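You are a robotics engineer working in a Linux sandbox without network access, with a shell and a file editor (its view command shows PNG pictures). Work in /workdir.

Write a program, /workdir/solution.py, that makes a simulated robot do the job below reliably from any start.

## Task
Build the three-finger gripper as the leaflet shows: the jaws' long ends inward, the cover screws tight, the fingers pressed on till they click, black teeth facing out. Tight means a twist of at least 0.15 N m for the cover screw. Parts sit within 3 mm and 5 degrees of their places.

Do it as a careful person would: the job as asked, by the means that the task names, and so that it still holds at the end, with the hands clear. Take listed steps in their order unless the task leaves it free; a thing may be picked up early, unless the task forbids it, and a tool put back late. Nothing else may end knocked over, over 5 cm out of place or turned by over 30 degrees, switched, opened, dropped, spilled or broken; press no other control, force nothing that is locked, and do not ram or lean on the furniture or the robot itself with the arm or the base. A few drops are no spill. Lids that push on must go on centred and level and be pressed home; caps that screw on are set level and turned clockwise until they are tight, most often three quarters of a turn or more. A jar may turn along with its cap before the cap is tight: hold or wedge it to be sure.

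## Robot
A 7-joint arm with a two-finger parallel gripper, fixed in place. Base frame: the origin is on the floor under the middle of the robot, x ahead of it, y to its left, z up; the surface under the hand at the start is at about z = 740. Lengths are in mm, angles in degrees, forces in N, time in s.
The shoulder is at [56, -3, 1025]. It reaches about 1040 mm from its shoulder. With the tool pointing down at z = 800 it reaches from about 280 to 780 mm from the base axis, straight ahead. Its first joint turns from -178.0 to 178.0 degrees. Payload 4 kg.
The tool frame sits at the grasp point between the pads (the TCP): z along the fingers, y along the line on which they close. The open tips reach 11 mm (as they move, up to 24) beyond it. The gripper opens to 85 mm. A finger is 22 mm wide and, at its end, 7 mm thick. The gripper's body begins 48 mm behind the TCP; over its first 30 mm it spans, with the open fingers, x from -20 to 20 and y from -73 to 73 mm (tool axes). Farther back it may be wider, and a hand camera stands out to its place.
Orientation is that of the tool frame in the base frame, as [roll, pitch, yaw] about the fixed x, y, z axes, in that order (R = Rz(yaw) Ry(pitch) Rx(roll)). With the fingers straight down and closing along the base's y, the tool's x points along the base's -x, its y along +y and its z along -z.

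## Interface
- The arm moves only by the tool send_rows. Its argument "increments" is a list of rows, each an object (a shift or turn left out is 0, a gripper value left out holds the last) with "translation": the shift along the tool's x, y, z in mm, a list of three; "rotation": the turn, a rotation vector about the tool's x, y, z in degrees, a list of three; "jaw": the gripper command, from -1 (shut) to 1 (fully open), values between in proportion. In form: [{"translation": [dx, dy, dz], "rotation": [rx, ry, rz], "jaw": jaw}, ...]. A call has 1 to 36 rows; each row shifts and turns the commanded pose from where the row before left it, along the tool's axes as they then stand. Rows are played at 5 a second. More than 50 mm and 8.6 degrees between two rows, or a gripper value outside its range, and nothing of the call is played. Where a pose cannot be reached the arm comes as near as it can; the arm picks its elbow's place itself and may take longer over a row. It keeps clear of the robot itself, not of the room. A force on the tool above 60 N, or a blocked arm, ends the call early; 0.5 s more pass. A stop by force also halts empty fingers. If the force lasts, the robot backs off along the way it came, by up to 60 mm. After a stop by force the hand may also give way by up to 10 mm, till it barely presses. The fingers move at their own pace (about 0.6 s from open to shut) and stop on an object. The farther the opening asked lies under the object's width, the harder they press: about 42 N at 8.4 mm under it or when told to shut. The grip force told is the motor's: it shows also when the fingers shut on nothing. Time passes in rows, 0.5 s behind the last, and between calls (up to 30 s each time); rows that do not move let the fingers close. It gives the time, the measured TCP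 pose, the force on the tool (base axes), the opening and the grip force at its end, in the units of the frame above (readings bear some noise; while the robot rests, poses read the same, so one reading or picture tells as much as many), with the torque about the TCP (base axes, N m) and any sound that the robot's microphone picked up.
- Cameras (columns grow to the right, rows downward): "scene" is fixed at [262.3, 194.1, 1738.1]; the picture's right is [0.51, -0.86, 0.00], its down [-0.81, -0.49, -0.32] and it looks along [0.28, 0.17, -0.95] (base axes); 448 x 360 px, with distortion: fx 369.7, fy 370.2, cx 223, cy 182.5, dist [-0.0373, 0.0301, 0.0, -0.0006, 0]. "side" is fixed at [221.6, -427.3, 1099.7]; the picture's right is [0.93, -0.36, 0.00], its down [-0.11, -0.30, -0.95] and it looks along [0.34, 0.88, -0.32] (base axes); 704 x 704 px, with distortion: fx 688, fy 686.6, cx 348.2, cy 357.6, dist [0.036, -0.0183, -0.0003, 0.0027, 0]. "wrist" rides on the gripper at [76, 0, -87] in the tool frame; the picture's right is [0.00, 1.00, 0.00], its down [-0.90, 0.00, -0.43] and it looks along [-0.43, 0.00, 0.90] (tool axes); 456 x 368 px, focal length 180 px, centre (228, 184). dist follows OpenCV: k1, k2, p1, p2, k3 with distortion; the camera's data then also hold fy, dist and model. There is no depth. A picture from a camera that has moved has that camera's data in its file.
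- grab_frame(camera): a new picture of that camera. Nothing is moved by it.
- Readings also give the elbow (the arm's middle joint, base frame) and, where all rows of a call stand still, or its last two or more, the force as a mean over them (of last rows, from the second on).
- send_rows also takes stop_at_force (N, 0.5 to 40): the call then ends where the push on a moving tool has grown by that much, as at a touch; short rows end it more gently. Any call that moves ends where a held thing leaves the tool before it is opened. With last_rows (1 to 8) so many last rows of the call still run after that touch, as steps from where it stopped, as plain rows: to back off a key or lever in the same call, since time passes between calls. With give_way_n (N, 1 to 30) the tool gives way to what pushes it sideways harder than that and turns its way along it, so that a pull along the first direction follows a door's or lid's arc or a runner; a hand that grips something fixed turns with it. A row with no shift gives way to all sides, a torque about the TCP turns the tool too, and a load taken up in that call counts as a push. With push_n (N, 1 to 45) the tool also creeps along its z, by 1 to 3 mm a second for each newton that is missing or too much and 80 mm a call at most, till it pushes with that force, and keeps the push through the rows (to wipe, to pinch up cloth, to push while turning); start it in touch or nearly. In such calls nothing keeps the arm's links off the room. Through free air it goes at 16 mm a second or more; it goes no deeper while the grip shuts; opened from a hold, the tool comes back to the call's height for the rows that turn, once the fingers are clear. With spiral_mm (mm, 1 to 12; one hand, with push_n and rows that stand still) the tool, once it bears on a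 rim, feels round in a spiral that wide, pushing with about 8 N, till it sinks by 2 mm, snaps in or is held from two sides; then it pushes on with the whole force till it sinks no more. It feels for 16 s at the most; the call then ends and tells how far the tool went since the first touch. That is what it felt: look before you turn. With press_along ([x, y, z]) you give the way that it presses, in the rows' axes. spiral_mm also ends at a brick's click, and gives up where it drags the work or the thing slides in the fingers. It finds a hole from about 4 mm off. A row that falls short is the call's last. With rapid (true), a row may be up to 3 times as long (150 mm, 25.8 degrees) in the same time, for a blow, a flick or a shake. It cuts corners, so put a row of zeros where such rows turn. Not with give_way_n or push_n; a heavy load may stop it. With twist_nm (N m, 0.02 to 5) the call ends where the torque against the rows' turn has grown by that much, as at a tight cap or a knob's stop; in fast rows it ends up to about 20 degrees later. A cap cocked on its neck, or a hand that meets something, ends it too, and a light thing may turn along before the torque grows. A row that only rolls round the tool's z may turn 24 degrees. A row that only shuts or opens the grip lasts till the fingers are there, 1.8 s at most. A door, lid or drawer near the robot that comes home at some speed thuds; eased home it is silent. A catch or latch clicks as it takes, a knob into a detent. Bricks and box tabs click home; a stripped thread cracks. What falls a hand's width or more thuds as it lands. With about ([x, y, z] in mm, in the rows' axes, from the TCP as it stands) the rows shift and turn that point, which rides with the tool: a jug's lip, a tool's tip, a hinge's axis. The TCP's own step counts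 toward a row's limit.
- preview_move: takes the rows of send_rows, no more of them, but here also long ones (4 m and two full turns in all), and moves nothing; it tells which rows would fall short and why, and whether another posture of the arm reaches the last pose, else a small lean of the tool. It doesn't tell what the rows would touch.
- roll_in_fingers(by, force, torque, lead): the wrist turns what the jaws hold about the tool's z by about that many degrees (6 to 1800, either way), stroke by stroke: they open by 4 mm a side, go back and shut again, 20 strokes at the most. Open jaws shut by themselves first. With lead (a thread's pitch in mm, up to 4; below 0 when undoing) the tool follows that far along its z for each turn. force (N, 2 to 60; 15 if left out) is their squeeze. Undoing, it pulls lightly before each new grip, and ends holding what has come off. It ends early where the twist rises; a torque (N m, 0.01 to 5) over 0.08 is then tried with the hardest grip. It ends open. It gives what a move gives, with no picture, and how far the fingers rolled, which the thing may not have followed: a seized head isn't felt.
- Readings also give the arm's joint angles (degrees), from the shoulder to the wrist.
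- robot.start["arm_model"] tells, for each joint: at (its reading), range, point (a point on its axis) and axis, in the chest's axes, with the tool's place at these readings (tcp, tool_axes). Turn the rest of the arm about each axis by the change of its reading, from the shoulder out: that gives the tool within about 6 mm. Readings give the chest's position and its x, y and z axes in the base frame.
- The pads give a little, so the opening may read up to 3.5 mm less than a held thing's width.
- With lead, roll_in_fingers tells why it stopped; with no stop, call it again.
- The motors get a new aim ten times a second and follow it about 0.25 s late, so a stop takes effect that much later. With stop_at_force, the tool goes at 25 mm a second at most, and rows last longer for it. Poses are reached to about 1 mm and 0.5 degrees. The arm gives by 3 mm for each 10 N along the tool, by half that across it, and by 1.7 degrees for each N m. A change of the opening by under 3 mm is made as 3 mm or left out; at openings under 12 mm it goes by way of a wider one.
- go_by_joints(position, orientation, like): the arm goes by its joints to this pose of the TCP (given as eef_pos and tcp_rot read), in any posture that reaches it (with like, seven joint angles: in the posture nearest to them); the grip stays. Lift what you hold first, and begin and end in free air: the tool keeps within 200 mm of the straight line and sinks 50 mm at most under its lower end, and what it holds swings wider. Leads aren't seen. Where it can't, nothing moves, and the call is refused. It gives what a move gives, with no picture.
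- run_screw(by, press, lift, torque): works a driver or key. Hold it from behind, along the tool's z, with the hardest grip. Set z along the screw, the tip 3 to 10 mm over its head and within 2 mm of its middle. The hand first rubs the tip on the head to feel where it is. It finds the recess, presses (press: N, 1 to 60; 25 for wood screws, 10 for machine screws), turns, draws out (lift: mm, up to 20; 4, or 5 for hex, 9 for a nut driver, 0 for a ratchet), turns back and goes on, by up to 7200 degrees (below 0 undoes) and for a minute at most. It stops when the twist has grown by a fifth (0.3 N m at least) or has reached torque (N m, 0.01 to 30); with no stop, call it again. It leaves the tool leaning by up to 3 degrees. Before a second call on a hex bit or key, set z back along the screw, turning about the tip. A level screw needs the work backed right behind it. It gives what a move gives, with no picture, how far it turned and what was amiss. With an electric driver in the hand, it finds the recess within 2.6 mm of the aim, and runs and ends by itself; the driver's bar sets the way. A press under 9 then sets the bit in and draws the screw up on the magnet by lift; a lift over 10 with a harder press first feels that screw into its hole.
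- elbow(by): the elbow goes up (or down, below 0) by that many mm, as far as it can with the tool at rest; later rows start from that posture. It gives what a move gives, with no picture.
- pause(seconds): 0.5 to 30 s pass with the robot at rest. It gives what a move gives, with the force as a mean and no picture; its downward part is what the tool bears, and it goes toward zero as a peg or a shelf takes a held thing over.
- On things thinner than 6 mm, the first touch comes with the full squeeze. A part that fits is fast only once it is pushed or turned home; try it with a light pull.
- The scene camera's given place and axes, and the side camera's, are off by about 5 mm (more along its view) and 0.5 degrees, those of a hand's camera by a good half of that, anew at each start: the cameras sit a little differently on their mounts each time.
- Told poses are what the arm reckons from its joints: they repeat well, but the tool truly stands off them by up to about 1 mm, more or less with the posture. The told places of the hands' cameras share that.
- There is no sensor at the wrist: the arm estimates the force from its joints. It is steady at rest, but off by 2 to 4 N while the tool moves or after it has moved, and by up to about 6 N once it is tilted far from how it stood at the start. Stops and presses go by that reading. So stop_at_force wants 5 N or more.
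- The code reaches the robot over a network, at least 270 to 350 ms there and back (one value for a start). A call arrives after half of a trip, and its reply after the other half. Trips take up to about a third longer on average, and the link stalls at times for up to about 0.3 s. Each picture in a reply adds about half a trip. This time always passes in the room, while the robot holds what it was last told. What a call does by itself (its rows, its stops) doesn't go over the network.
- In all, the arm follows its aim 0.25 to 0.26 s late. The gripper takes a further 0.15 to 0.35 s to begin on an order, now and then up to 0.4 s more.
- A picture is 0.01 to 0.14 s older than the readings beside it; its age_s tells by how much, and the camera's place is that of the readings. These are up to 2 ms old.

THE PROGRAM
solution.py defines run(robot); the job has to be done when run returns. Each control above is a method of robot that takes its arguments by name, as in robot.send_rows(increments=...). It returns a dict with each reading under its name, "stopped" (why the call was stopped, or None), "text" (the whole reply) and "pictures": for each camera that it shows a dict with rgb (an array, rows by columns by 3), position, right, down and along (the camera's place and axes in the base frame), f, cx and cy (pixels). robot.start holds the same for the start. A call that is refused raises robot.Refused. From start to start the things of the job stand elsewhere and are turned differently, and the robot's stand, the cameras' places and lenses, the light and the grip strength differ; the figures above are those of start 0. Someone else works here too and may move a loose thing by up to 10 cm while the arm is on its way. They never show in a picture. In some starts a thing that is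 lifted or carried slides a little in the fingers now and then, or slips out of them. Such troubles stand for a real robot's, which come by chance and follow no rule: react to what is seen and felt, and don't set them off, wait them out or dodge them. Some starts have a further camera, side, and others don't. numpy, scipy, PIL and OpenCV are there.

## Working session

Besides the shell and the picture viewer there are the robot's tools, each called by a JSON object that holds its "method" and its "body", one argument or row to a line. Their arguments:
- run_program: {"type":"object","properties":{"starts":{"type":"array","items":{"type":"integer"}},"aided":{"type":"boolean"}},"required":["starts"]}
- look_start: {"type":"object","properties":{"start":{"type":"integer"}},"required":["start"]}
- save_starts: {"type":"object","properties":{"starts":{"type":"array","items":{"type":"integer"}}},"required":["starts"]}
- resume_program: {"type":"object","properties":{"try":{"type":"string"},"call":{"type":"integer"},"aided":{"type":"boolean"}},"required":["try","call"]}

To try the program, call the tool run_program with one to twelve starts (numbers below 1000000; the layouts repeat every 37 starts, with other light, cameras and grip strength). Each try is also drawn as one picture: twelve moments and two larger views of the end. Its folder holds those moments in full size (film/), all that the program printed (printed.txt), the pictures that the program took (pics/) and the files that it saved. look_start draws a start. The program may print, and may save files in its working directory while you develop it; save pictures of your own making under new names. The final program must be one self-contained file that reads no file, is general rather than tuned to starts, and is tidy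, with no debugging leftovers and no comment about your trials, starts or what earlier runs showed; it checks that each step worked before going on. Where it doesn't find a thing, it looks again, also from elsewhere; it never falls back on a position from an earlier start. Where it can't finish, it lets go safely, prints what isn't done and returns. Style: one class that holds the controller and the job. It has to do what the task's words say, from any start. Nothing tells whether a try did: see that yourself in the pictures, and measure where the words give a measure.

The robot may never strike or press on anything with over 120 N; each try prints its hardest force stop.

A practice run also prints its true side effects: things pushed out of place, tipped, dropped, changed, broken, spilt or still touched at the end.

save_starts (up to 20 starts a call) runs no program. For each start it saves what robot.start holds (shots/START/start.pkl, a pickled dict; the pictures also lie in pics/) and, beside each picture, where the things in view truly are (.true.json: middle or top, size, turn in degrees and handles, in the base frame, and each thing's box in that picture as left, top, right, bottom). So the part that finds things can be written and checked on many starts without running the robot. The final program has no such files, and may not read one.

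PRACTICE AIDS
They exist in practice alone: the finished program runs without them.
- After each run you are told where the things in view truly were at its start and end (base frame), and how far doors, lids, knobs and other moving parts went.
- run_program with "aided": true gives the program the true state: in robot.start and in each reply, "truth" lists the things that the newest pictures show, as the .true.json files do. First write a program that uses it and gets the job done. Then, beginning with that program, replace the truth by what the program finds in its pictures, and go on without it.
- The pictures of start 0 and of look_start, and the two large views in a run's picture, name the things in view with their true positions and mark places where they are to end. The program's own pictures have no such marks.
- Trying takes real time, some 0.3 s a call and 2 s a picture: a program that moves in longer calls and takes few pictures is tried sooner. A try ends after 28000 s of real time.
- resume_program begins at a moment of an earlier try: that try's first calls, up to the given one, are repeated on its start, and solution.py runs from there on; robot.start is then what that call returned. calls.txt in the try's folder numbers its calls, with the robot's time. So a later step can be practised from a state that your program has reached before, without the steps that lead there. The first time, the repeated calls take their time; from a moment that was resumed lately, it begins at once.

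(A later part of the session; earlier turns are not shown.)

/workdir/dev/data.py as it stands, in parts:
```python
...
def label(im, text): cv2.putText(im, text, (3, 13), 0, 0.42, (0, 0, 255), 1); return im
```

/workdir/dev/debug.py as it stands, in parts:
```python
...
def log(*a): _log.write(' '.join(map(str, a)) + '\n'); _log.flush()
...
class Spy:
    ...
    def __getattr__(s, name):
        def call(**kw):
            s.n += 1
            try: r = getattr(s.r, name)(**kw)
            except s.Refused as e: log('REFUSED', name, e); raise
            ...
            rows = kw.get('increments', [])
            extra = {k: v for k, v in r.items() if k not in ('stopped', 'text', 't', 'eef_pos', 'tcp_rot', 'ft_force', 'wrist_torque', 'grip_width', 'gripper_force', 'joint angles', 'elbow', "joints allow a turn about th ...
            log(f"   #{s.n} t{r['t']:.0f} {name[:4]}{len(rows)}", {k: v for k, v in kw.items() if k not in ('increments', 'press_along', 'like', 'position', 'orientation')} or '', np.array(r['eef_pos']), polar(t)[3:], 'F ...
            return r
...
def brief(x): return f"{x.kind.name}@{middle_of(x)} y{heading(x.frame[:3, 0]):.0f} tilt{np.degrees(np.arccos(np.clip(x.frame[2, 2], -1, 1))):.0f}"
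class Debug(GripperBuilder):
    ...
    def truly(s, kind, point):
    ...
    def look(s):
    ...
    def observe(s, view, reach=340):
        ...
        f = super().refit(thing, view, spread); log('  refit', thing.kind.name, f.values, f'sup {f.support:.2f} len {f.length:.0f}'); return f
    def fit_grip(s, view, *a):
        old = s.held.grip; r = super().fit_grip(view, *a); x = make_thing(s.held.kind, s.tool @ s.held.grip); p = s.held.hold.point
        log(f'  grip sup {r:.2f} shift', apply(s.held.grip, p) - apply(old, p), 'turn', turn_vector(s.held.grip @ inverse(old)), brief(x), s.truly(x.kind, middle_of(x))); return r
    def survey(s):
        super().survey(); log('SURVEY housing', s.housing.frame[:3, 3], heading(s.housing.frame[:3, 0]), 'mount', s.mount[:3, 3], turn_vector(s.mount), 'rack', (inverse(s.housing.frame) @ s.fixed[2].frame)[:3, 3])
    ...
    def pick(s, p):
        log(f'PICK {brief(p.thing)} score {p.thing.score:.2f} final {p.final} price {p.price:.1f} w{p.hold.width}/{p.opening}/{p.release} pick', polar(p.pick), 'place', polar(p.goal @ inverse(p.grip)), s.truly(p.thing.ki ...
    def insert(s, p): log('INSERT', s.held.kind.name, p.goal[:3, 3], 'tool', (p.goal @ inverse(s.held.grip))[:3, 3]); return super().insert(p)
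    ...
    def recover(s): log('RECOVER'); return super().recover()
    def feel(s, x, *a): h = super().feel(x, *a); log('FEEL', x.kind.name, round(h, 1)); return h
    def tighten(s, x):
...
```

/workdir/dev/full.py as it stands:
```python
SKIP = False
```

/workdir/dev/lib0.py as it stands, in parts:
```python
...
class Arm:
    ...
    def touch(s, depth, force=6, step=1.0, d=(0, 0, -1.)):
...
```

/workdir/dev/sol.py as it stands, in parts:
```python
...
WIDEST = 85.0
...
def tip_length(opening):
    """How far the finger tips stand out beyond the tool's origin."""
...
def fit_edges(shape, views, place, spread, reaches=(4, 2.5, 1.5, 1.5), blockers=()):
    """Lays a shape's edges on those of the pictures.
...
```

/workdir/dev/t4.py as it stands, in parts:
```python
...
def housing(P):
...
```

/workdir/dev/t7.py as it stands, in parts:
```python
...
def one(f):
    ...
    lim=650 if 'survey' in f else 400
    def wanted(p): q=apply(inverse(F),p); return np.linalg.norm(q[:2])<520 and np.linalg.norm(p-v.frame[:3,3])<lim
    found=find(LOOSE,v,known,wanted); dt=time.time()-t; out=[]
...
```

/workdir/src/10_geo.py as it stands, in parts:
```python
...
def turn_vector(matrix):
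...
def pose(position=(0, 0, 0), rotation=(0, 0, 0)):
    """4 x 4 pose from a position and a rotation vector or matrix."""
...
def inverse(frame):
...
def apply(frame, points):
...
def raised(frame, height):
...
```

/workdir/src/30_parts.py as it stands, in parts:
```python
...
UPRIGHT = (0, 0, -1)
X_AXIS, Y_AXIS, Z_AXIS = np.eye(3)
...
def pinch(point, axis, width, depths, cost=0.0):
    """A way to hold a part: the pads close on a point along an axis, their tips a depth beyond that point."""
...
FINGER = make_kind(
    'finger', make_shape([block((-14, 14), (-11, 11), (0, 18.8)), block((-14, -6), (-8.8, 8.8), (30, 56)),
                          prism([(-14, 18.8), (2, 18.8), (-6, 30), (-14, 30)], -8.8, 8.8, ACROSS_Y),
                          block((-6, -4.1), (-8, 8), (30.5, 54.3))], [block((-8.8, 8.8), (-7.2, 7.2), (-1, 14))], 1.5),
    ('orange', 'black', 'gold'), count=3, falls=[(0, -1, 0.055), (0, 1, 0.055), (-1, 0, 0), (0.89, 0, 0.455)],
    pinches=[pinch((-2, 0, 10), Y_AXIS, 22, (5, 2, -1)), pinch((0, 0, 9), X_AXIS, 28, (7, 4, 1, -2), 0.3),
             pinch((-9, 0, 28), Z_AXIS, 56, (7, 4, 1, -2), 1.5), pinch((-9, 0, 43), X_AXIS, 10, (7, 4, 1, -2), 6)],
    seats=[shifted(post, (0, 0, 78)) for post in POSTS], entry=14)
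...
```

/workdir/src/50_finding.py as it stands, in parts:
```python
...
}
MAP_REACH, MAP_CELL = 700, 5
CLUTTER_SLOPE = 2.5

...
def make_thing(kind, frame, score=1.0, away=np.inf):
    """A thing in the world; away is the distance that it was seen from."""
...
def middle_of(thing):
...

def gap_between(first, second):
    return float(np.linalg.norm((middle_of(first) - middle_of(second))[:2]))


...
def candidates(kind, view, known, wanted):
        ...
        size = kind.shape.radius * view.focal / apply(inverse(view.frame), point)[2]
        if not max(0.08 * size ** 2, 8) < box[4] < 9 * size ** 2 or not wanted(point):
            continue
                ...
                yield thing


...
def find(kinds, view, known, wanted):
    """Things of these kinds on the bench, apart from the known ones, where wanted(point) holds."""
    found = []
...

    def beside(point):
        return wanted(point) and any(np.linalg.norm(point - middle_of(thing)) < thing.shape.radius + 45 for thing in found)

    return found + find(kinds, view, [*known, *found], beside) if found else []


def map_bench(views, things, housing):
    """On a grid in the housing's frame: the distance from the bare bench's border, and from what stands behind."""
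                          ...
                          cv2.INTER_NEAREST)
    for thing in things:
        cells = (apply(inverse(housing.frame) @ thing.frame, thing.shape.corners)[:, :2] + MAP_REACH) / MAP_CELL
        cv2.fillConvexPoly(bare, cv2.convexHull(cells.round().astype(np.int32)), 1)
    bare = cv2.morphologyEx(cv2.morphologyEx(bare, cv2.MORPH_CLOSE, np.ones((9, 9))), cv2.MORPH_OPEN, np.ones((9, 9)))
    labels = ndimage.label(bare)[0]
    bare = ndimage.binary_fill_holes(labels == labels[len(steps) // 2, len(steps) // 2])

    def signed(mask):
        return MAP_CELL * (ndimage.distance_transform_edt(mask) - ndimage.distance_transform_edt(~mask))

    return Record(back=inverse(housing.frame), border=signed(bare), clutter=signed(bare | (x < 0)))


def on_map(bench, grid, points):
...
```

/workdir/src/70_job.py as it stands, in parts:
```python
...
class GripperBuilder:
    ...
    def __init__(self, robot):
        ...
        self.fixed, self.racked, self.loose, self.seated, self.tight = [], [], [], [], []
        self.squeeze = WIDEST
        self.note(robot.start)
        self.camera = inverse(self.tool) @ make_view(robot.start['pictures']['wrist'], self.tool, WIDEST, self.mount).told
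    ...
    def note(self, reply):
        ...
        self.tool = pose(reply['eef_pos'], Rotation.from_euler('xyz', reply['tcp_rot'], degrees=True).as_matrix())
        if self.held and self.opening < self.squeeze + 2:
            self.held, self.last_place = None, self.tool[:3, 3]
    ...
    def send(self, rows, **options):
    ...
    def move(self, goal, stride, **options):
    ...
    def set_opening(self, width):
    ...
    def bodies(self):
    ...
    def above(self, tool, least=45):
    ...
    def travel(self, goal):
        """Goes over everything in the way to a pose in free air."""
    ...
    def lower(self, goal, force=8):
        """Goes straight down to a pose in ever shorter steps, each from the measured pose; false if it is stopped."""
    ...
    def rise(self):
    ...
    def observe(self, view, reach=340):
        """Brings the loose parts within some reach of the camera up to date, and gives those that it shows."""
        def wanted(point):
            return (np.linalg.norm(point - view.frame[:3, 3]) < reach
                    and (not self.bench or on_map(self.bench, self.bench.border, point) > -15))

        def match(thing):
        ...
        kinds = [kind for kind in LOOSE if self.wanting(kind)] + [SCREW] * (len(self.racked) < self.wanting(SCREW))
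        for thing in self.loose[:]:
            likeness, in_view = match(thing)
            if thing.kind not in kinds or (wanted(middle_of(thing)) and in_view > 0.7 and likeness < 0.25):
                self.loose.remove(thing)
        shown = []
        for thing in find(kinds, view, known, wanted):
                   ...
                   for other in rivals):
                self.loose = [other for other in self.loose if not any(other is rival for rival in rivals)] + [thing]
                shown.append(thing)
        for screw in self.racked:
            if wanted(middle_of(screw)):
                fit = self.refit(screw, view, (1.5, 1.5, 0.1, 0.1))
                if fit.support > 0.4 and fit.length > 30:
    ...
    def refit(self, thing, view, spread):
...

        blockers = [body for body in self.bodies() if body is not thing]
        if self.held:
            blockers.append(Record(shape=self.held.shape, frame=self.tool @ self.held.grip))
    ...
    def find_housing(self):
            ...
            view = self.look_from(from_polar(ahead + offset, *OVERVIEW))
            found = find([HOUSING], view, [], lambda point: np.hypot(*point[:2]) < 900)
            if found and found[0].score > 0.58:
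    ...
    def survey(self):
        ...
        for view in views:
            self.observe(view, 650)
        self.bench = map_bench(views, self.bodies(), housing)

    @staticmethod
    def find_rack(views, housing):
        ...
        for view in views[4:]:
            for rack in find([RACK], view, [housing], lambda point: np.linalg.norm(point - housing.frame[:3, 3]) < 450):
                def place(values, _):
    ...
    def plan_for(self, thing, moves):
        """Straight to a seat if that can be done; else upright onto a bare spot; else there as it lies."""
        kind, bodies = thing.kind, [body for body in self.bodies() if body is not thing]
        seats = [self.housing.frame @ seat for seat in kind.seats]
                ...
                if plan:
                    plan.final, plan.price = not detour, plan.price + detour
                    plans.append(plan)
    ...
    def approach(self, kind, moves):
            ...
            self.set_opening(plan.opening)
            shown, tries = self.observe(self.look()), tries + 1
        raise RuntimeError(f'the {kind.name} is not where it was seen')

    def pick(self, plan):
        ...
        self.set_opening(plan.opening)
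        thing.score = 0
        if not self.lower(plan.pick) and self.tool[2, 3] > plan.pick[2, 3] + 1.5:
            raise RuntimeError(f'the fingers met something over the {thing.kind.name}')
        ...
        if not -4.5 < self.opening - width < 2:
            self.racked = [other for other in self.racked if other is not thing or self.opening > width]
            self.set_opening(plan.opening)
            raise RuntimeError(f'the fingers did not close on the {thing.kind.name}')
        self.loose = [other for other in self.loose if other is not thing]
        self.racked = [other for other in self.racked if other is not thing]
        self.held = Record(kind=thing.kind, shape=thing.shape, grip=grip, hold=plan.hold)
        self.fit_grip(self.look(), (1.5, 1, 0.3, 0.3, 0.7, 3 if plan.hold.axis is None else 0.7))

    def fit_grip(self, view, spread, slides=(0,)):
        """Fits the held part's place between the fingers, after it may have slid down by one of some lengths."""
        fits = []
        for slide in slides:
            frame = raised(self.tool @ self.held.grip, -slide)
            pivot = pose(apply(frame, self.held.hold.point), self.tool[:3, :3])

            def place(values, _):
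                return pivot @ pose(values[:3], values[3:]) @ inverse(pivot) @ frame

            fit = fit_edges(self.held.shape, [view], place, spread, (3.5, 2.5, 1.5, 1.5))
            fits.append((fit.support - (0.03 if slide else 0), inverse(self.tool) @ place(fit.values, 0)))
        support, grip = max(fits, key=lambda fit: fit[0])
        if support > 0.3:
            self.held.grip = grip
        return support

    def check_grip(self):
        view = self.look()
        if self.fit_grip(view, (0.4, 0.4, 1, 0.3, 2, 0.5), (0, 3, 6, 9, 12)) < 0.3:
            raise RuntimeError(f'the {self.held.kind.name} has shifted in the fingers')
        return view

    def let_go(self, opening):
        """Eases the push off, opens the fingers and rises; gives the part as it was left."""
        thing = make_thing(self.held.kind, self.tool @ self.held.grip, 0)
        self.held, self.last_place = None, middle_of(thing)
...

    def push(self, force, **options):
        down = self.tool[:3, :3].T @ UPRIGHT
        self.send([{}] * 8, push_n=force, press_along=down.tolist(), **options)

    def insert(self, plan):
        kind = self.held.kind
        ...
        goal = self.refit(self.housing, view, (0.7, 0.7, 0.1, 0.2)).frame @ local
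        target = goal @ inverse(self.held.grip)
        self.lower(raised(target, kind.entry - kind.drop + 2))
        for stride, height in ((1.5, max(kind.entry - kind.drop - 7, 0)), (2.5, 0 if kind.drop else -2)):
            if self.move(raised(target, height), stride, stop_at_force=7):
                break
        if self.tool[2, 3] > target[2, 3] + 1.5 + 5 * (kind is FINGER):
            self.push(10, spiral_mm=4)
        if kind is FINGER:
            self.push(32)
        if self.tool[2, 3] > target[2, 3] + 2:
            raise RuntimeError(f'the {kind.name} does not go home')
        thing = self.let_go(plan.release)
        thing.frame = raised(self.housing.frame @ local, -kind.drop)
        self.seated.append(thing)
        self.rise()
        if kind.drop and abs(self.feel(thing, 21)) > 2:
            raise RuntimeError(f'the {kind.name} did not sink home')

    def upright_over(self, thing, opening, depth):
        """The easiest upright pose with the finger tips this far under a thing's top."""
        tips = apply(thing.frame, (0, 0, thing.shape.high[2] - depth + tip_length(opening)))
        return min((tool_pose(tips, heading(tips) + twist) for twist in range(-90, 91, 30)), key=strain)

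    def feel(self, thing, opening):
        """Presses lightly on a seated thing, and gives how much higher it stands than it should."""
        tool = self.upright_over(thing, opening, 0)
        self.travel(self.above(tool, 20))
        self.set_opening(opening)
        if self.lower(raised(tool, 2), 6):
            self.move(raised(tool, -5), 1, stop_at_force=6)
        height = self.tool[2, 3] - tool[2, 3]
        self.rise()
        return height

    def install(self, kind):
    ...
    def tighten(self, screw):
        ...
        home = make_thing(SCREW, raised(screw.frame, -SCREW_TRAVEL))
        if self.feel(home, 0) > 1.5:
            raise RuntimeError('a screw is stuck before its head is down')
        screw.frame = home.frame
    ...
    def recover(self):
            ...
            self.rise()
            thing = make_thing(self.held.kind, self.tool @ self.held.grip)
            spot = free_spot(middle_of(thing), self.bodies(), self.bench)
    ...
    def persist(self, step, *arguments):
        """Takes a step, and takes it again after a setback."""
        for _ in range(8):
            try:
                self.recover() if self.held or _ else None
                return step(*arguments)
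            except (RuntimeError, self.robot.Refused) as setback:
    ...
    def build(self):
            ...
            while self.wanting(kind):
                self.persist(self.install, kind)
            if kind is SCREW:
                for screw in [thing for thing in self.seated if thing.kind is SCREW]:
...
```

View /workdir/view/a.png

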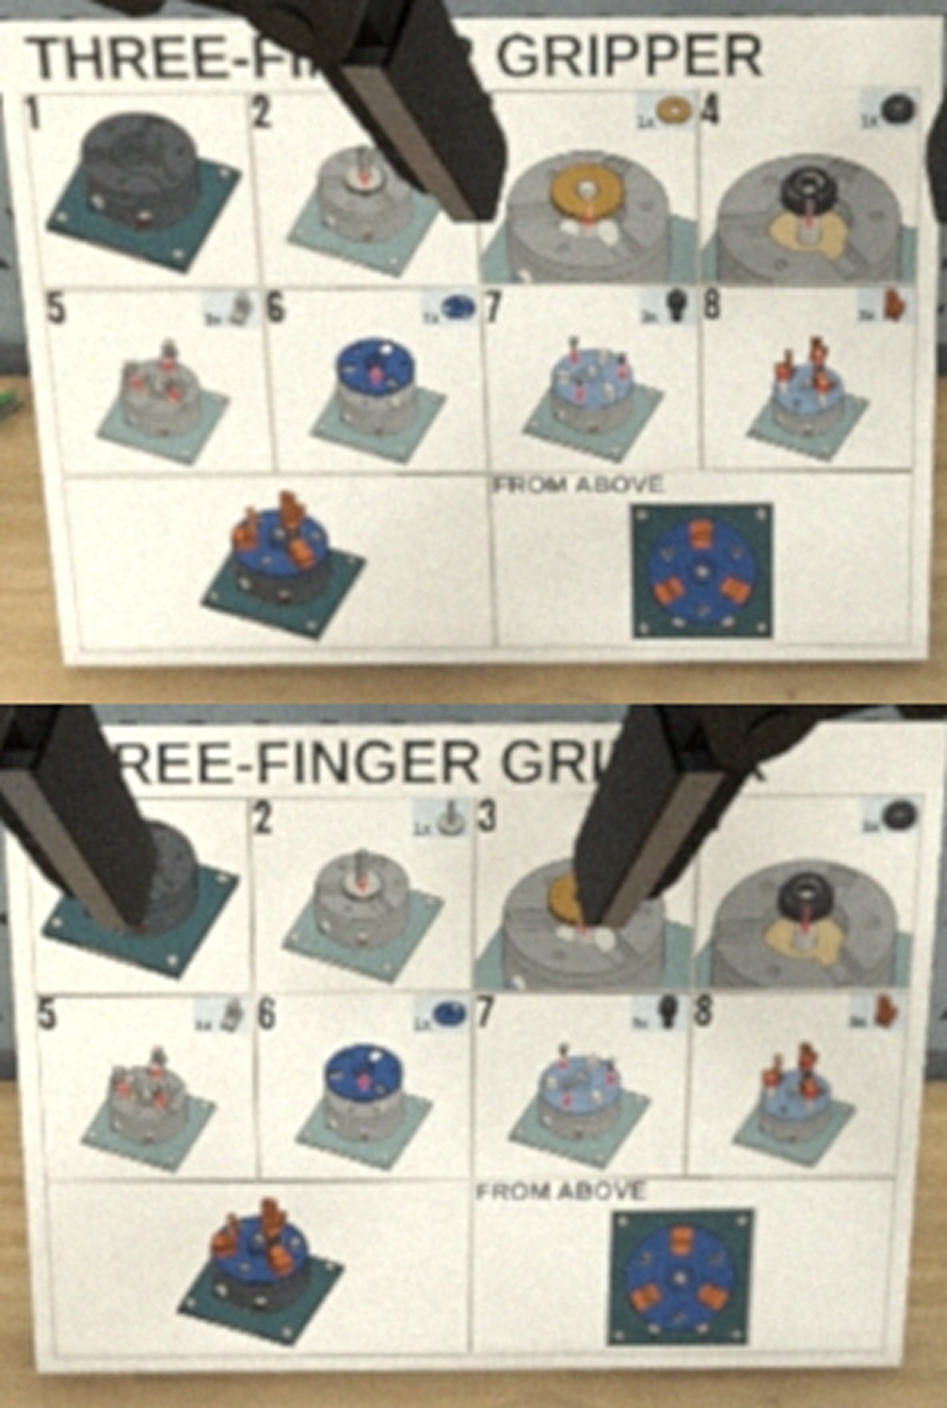

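```bash
cd /workdir && python3 - <<'E'
def edit(p, *pairs):
    s=open(p).read()
    for a,b in pairs:
        assert s.count(a)==1,(s.count(a),a)
        s=s.replace(a,b)
    open(p,'w').write(s)
edit('src/50_finding.py',
("or not wanted(point):","or not wanted(point, kind):"),
("where wanted(point) holds","where wanted(point, kind) holds"),
('''    def beside(point):
        return wanted(point) and any(np.linalg.norm(point - middle_of(thing)) < thing.shape.radius + 45 for thing in found)
''','''    def beside(point, kind):
        return wanted(point, kind) and any(np.linalg.norm(point - middle_of(thing)) < thing.shape.radius + 45
                                           for thing in found)
'''),
('''    for thing in things:
        cells = (apply(inverse(housing.frame) @ thing.frame, thing.shape.corners)[:, :2] + MAP_REACH) / MAP_CELL
        cv2.fillConvexPoly(bare, cv2.convexHull(cells.round().astype(np.int32)), 1)
    bare = cv2.morphologyEx(cv2.morphologyEx(bare, cv2.MORPH_CLOSE, np.ones((9, 9))), cv2.MORPH_OPEN, np.ones((9, 9)))
    labels = ndimage.label(bare)[0]
    bare = ndimage.binary_fill_holes(labels == labels[len(steps) // 2, len(steps) // 2])

    def signed(mask):
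        return MAP_CELL * (ndimage.distance_transform_edt(mask) - ndimage.distance_transform_edt(~mask))

    return Record(back=inverse(housing.frame), border=signed(bare), clutter=signed(bare | (x < 0)))
''','''    bench = Record(back=inverse(housing.frame), bare=bare, front=x < 0)
    add_to_map(bench, things)
    return bench


def add_to_map(bench, things):
    """Counts the places that known things cover as bench."""
    def signed(mask):
        return MAP_CELL * (ndimage.distance_transform_edt(mask) - ndimage.distance_transform_edt(~mask))

    for thing in things:
        cells = (apply(bench.back @ thing.frame, thing.shape.corners)[:, :2] + MAP_REACH) / MAP_CELL
        cv2.fillConvexPoly(bench.bare, cv2.convexHull(cells.round().astype(np.int32)), 1)
    bare = cv2.morphologyEx(bench.bare, cv2.MORPH_CLOSE, np.ones((9, 9)))
    labels = ndimage.label(cv2.morphologyEx(bare, cv2.MORPH_OPEN, np.ones((9, 9))))[0]
    bare = ndimage.binary_fill_holes(labels == labels[len(labels) // 2, len(labels) // 2])
    bench.border, bench.clutter = signed(bare), signed(bare | bench.front)
'''),
("MAP_REACH, MAP_CELL = 700, 5\n","SURE = 0.63\nMAP_REACH, MAP_CELL = 700, 5\n"),
('''def gap_between(''','''def without(things, *unwanted):
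    return [thing for thing in things if not any(thing is other for other in unwanted)]


def gap_between('''))
edit('src/30_parts.py',
("pinch((-9, 0, 43), X_AXIS, 10, (7, 4, 1, -2), 6)","pinch((-9, 0, 43), X_AXIS, 10, (7, 4, 1, -2), 8)"))
edit('src/70_job.py',
("        self.squeeze = WIDEST\n        self.note","        self.squeeze, self.clicks = WIDEST, 0\n        self.note"),
("        if self.held and self.opening <","        self.clicks += any(sound in str(reply.get('heard')) for sound in ('snap', 'click'))\n        if self.held and self.opening <"),
('''        def wanted(point):
            return (np.linalg.norm(point - view.frame[:3, 3]) < reach
                    and (not self.bench or on_map(self.bench, self.bench.border, point) > -15))
''','''        def wanted(point, kind):
            return (np.linalg.norm(point - view.frame[:3, 3]) < reach
                    and on_map(self.bench, self.bench.border, point) > -kind.shape.radius)
'''),
('''        for thing in self.loose[:]:
            likeness, in_view = match(thing)
            if thing.kind not in kinds or (wanted(middle_of(thing)) and in_view > 0.7 and likeness < 0.25):
                self.loose.remove(thing)
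''','''        for thing in self.loose:
            likeness, in_view = match(thing)
            if thing.kind not in kinds or (wanted(middle_of(thing), thing.kind) and in_view > 0.7 and likeness < 0.25):
                self.loose = without(self.loose, thing)
'''),
('''                self.loose = [other for other in self.loose if not any(other is rival for rival in rivals)] + [thing]
                shown.append(thing)
        for screw in self.racked:
            if wanted(middle_of(screw)):
''','''                self.loose = without(self.loose, *rivals) + [thing]
                shown += [thing] * bool(thing.score > SURE)
        add_to_map(self.bench, shown)
        for screw in self.racked:
            if np.linalg.norm(middle_of(screw) - view.frame[:3, 3]) < 260:
'''),
("        blockers = [body for body in self.bodies() if body is not thing]\n","        blockers = without(self.bodies(), thing)\n"),
("lambda point: np.hypot(*point[:2]) < 900","lambda point, _: np.hypot(*point[:2]) < 900"),
("lambda point: np.linalg.norm(point - housing.frame[:3, 3]) < 450","lambda point, _: np.linalg.norm(point - housing.frame[:3, 3]) < 450"),
("            self.observe(view, 650)\n        self.bench = map_bench(views, self.bodies(), housing)\n","            self.observe(view, 650)\n"),
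("thing.kind, [body for body in self.bodies() if body is not thing]","thing.kind, without(self.bodies(), thing)"),
("plan.final, plan.price = not detour, plan.price + detour","plan.final, plan.price = not detour, plan.price + detour + 40 * max(0, 0.7 - thing.score)"),
('''            shown, tries = self.observe(self.look()), tries + 1
''','''            shown, tries = self.observe(self.look()), tries + 1
            plan.thing.score -= 0.04
'''),
("        thing.score = 0\n","        thing.away = np.inf\n"),
('''        self.loose = [other for other in self.loose if other is not thing]
        self.racked = [other for other in self.racked if other is not thing]
        self.held = Record(kind=thing.kind, shape=thing.shape, grip=grip, hold=plan.hold)
        self.fit_grip(self.look(), (1.5, 1, 0.3, 0.3, 0.7, 3 if plan.hold.axis is None else 0.7))

    def fit_grip(self, view, spread, slides=(0,)):
        """Fits the held part's place between the fingers, after it may have slid down by one of some lengths."""
        fits = []
        for slide in slides:
            frame = raised(self.tool @ self.held.grip, -slide)
            pivot = pose(apply(frame, self.held.hold.point), self.tool[:3, :3])

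            def place(values, _):
                return pivot @ pose(values[:3], values[3:]) @ inverse(pivot) @ frame

            fit = fit_edges(self.held.shape, [view], place, spread, (3.5, 2.5, 1.5, 1.5))
            fits.append((fit.support - (0.03 if slide else 0), inverse(self.tool) @ place(fit.values, 0)))
        support, grip = max(fits, key=lambda fit: fit[0])
        if support > 0.3:
            self.held.grip = grip
        return support

    def check_grip(self):
        view = self.look()
        if self.fit_grip(view, (0.4, 0.4, 1, 0.3, 2, 0.5), (0, 3, 6, 9, 12)) < 0.3:
            raise RuntimeError(f'the {self.held.kind.name} has shifted in the fingers')
        return view
''','''        self.loose, self.racked = without(self.loose, thing), without(self.racked, thing)
        self.held = Record(kind=thing.kind, shape=thing.shape, grip=grip, hold=plan.hold)
        fit = self.fit_grip(self.look(), np.eye(3), (1, 1, 0.02, 0.02, 0.02, 3 if plan.hold.axis is None else 0.3))
        self.held.grip = fit.grip if fit.support > 0.3 else grip

    def fit_grip(self, view, axes, spread, slide=0):
        """Fits the held part's shift and turn, along some axes, after it has slid down by some length."""
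        frame = raised(self.tool @ self.held.grip, -slide)
        pivot = pose(apply(frame, self.held.hold.point), axes)

        def place(values, _):
            return pivot @ pose(values[:3], values[3:]) @ inverse(pivot) @ frame

        fit = fit_edges(self.held.shape, [view], place, spread, (3.5, 2.5, 1.5, 1.5))
        fit.grip = inverse(self.tool) @ place(fit.values, 0)
        return fit

    def check_grip(self):
        """Looks whether the held part has slid in the fingers, and gives the view."""
        view, axes = self.look(), self.tool[:3, :3]
        kept = self.fit_grip(view, axes, (0.2, 0.2, 0.02, 0.02, 0.02, 0.2))
        slid = max((self.fit_grip(view, axes, (0.6, 0.3, 1, 0.1, 2, 0.3), slide) for slide in (0, 3, 6, 9, 12)),
                   key=lambda fit: fit.support)
        fit = slid if slid.support > kept.support + 0.08 else kept
        if fit.support < 0.2:
            raise RuntimeError(f'the {self.held.kind.name} has shifted in the fingers')
        self.held.grip = fit.grip
        return view
'''),
("            self.racked = [other for other in self.racked if other is not thing or self.opening > width]\n",
 "            self.racked = without(self.racked, thing) if self.opening < width else self.racked\n"),
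("make_thing(self.held.kind, self.tool @ self.held.grip, 0)","make_thing(self.held.kind, self.tool @ self.held.grip)"),
('''    def push(self, force, **options):
        down = self.tool[:3, :3].T @ UPRIGHT
        self.send([{}] * 8, push_n=force, press_along=down.tolist(), **options)

''','''    def sink(self, target, entry, slack):
        """Lets the held part down into its place, feeling for the way where it catches; true once it is within a slack."""
        self.lower(raised(target, entry + 2))
        if not self.move(raised(target, max(entry - 7, 0)), 1.5, stop_at_force=7):
            self.move(raised(target, -2 * (not self.held.kind.drop)), 2.5, stop_at_force=7)
        if self.tool[2, 3] > target[2, 3] + slack:
            self.move(raised(target, -2), 1.5, stop_at_force=9)
        if self.tool[2, 3] > target[2, 3] + slack:
            self.send([{}] * 8, push_n=10, spiral_mm=4, press_along=(self.tool[:3, :3].T @ UPRIGHT).tolist())
        return self.tool[2, 3] < target[2, 3] + slack + 0.5

    def press_to_click(self, clicks):
        """Pushes down ever harder until more than so many clicks have been heard."""
        for force in (16, 24, 34):
            if self.clicks == clicks:
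                self.move(raised(self.tool, -4 - force / 2.5), 1.2, stop_at_force=force)
        return self.clicks > clicks

'''),
('''        target = goal @ inverse(self.held.grip)
        self.lower(raised(target, kind.entry - kind.drop + 2))
        for stride, height in ((1.5, max(kind.entry - kind.drop - 7, 0)), (2.5, 0 if kind.drop else -2)):
            if self.move(raised(target, height), stride, stop_at_force=7):
                break
        if self.tool[2, 3] > target[2, 3] + 1.5 + 5 * (kind is FINGER):
            self.push(10, spiral_mm=4)
        if kind is FINGER:
            self.push(32)
        if self.tool[2, 3] > target[2, 3] + 2:
            raise RuntimeError(f'the {kind.name} does not go home')
        thing = self.let_go(plan.release)
        thing.frame = raised(self.housing.frame @ local, -kind.drop)
        self.seated.append(thing)
        self.rise()
        if kind.drop and abs(self.feel(thing, 21)) > 2:
            raise RuntimeError(f'the {kind.name} did not sink home')
''','''        clicks = self.clicks
        if not self.sink(goal @ inverse(self.held.grip), kind.entry - kind.drop, 5 if kind is FINGER else 1.5):
            raise RuntimeError(f'the {kind.name} does not go home')
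        loose = kind is FINGER and not self.press_to_click(clicks)
        thing = self.let_go(plan.release)
        thing.frame = raised(self.housing.frame @ local, -kind.drop)
        self.seated.append(thing)
        self.rise()
        return thing if loose or kind.drop else None

    def press_home(self, thing):
        """Presses on a part that was let go short of its seat, and feels that it is down."""
        if thing.kind is FINGER:
            clicks = self.clicks
            self.touch(thing, 0, (-10, 0))
            if self.press_to_click(clicks):
                return self.rise()
        for force in (6, 14):
            height = self.touch(thing, *((0, (-10, 0)) if thing.kind is FINGER else (21, (0, 0))), force)
            self.rise()
            if abs(height) < (1 if thing.kind is FINGER else 2):
                return None
        raise RuntimeError(f'the {thing.kind.name} does not sink home')
'''),
('''    def upright_over(self, thing, opening, depth):
        """The easiest upright pose with the finger tips this far under a thing's top."""
        tips = apply(thing.frame, (0, 0, thing.shape.high[2] - depth + tip_length(opening)))
''','''    def upright_over(self, thing, opening, depth, spot=(0, 0)):
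        """The easiest upright pose with the finger tips this far under a spot on a thing's top."""
        tips = apply(thing.frame, (*spot, thing.shape.high[2] - depth + tip_length(opening)))
'''),
('''    def feel(self, thing, opening):
        """Presses lightly on a seated thing, and gives how much higher it stands than it should."""
        tool = self.upright_over(thing, opening, 0)
        self.travel(self.above(tool, 20))
        self.set_opening(opening)
        if self.lower(raised(tool, 2), 6):
            self.move(raised(tool, -5), 1, stop_at_force=6)
        height = self.tool[2, 3] - tool[2, 3]
        self.rise()
        return height
''','''    def touch(self, thing, opening, spot=(0, 0), force=6):
        """Lowers the finger tips onto a seated thing, and gives how much higher it stands than it should."""
        tool = self.upright_over(thing, opening, 0, spot)
        self.set_opening(opening)
        self.travel(self.above(tool, 20))
        self.lower(raised(tool, 3), 6)
        self.move(raised(tool, -3 - force / 3), 1, stop_at_force=force)
        return self.tool[2, 3] - tool[2, 3]
'''),
('''        if self.feel(home, 0) > 1.5:
''','''        height = self.touch(home, 0)
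        self.rise()
        if height > 1.5:
'''),
('''        for _ in range(8):
            try:
                self.recover() if self.held or _ else None
''','''        for attempt in range(8):
            try:
                if attempt:
                    self.recover()
'''),
('''                self.persist(self.install, kind)
''','''                unsettled = self.persist(self.install, kind)
                if unsettled:
                    self.persist(self.press_home, unsettled)
'''))
edit('dev/debug.py',
('''    def fit_grip(s, view, *a):
        old = s.held.grip; r = super().fit_grip(view, *a); x = make_thing(s.held.kind, s.tool @ s.held.grip); p = s.held.hold.point
        log(f'  grip sup {r:.2f} shift', apply(s.held.grip, p) - apply(old, p), 'turn', turn_vector(s.held.grip @ inverse(old)), brief(x), s.truly(x.kind, middle_of(x))); return r
''','''    def fit_grip(s, view, axes, spread, slide=0):
        r = super().fit_grip(view, axes, spread, slide); s.sups = getattr(s, 'sups', []) + [f'{r.support:.2f}']; return r
    def tell_grip(s, word, old):
        x = make_thing(s.held.kind, s.tool @ s.held.grip); p = s.held.hold.point
        log(f'  grip {word} sup', ' '.join(s.sups), 'shift', apply(s.held.grip, p) - apply(old, p), 'turn', turn_vector(s.held.grip @ inverse(old)), brief(x), s.truly(x.kind, middle_of(x))); s.sups = []
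    def check_grip(s):
        old = s.held.grip
        try: return super().check_grip()
        finally:
            if s.held: s.tell_grip('check', old)
'''),
("s.truly(p.thing.kind, middle_of(p.thing))); return super().pick(p)","s.truly(p.thing.kind, middle_of(p.thing))); super().pick(p); s.tell_grip('pick', p.grip)"),
("    def feel(s, x, *a): h = super().feel(x, *a); log('FEEL', x.kind.name, round(h, 1)); return h","    def touch(s, x, *a): h = super().touch(x, *a); log('FEEL', x.kind.name, round(h, 1)); return h"),
("r.get('stopped') or '', extra or '')","str(r.get('stopped') or '')[:60], extra or '')"),
("if k not in ('stopped', 'text',","if not k.startswith('stopped') and k not in ('mean force', 'text',"))
E
python3 dev/build.py dev/full.py dev/debug.py && python3 -c "import solution" && rm -f log.txt && echo ok; sed -i 's/def wanted(p): q=/def wanted(p,k=None): q=/' dev/t7.py
```

```text
1420 lines
ok
```

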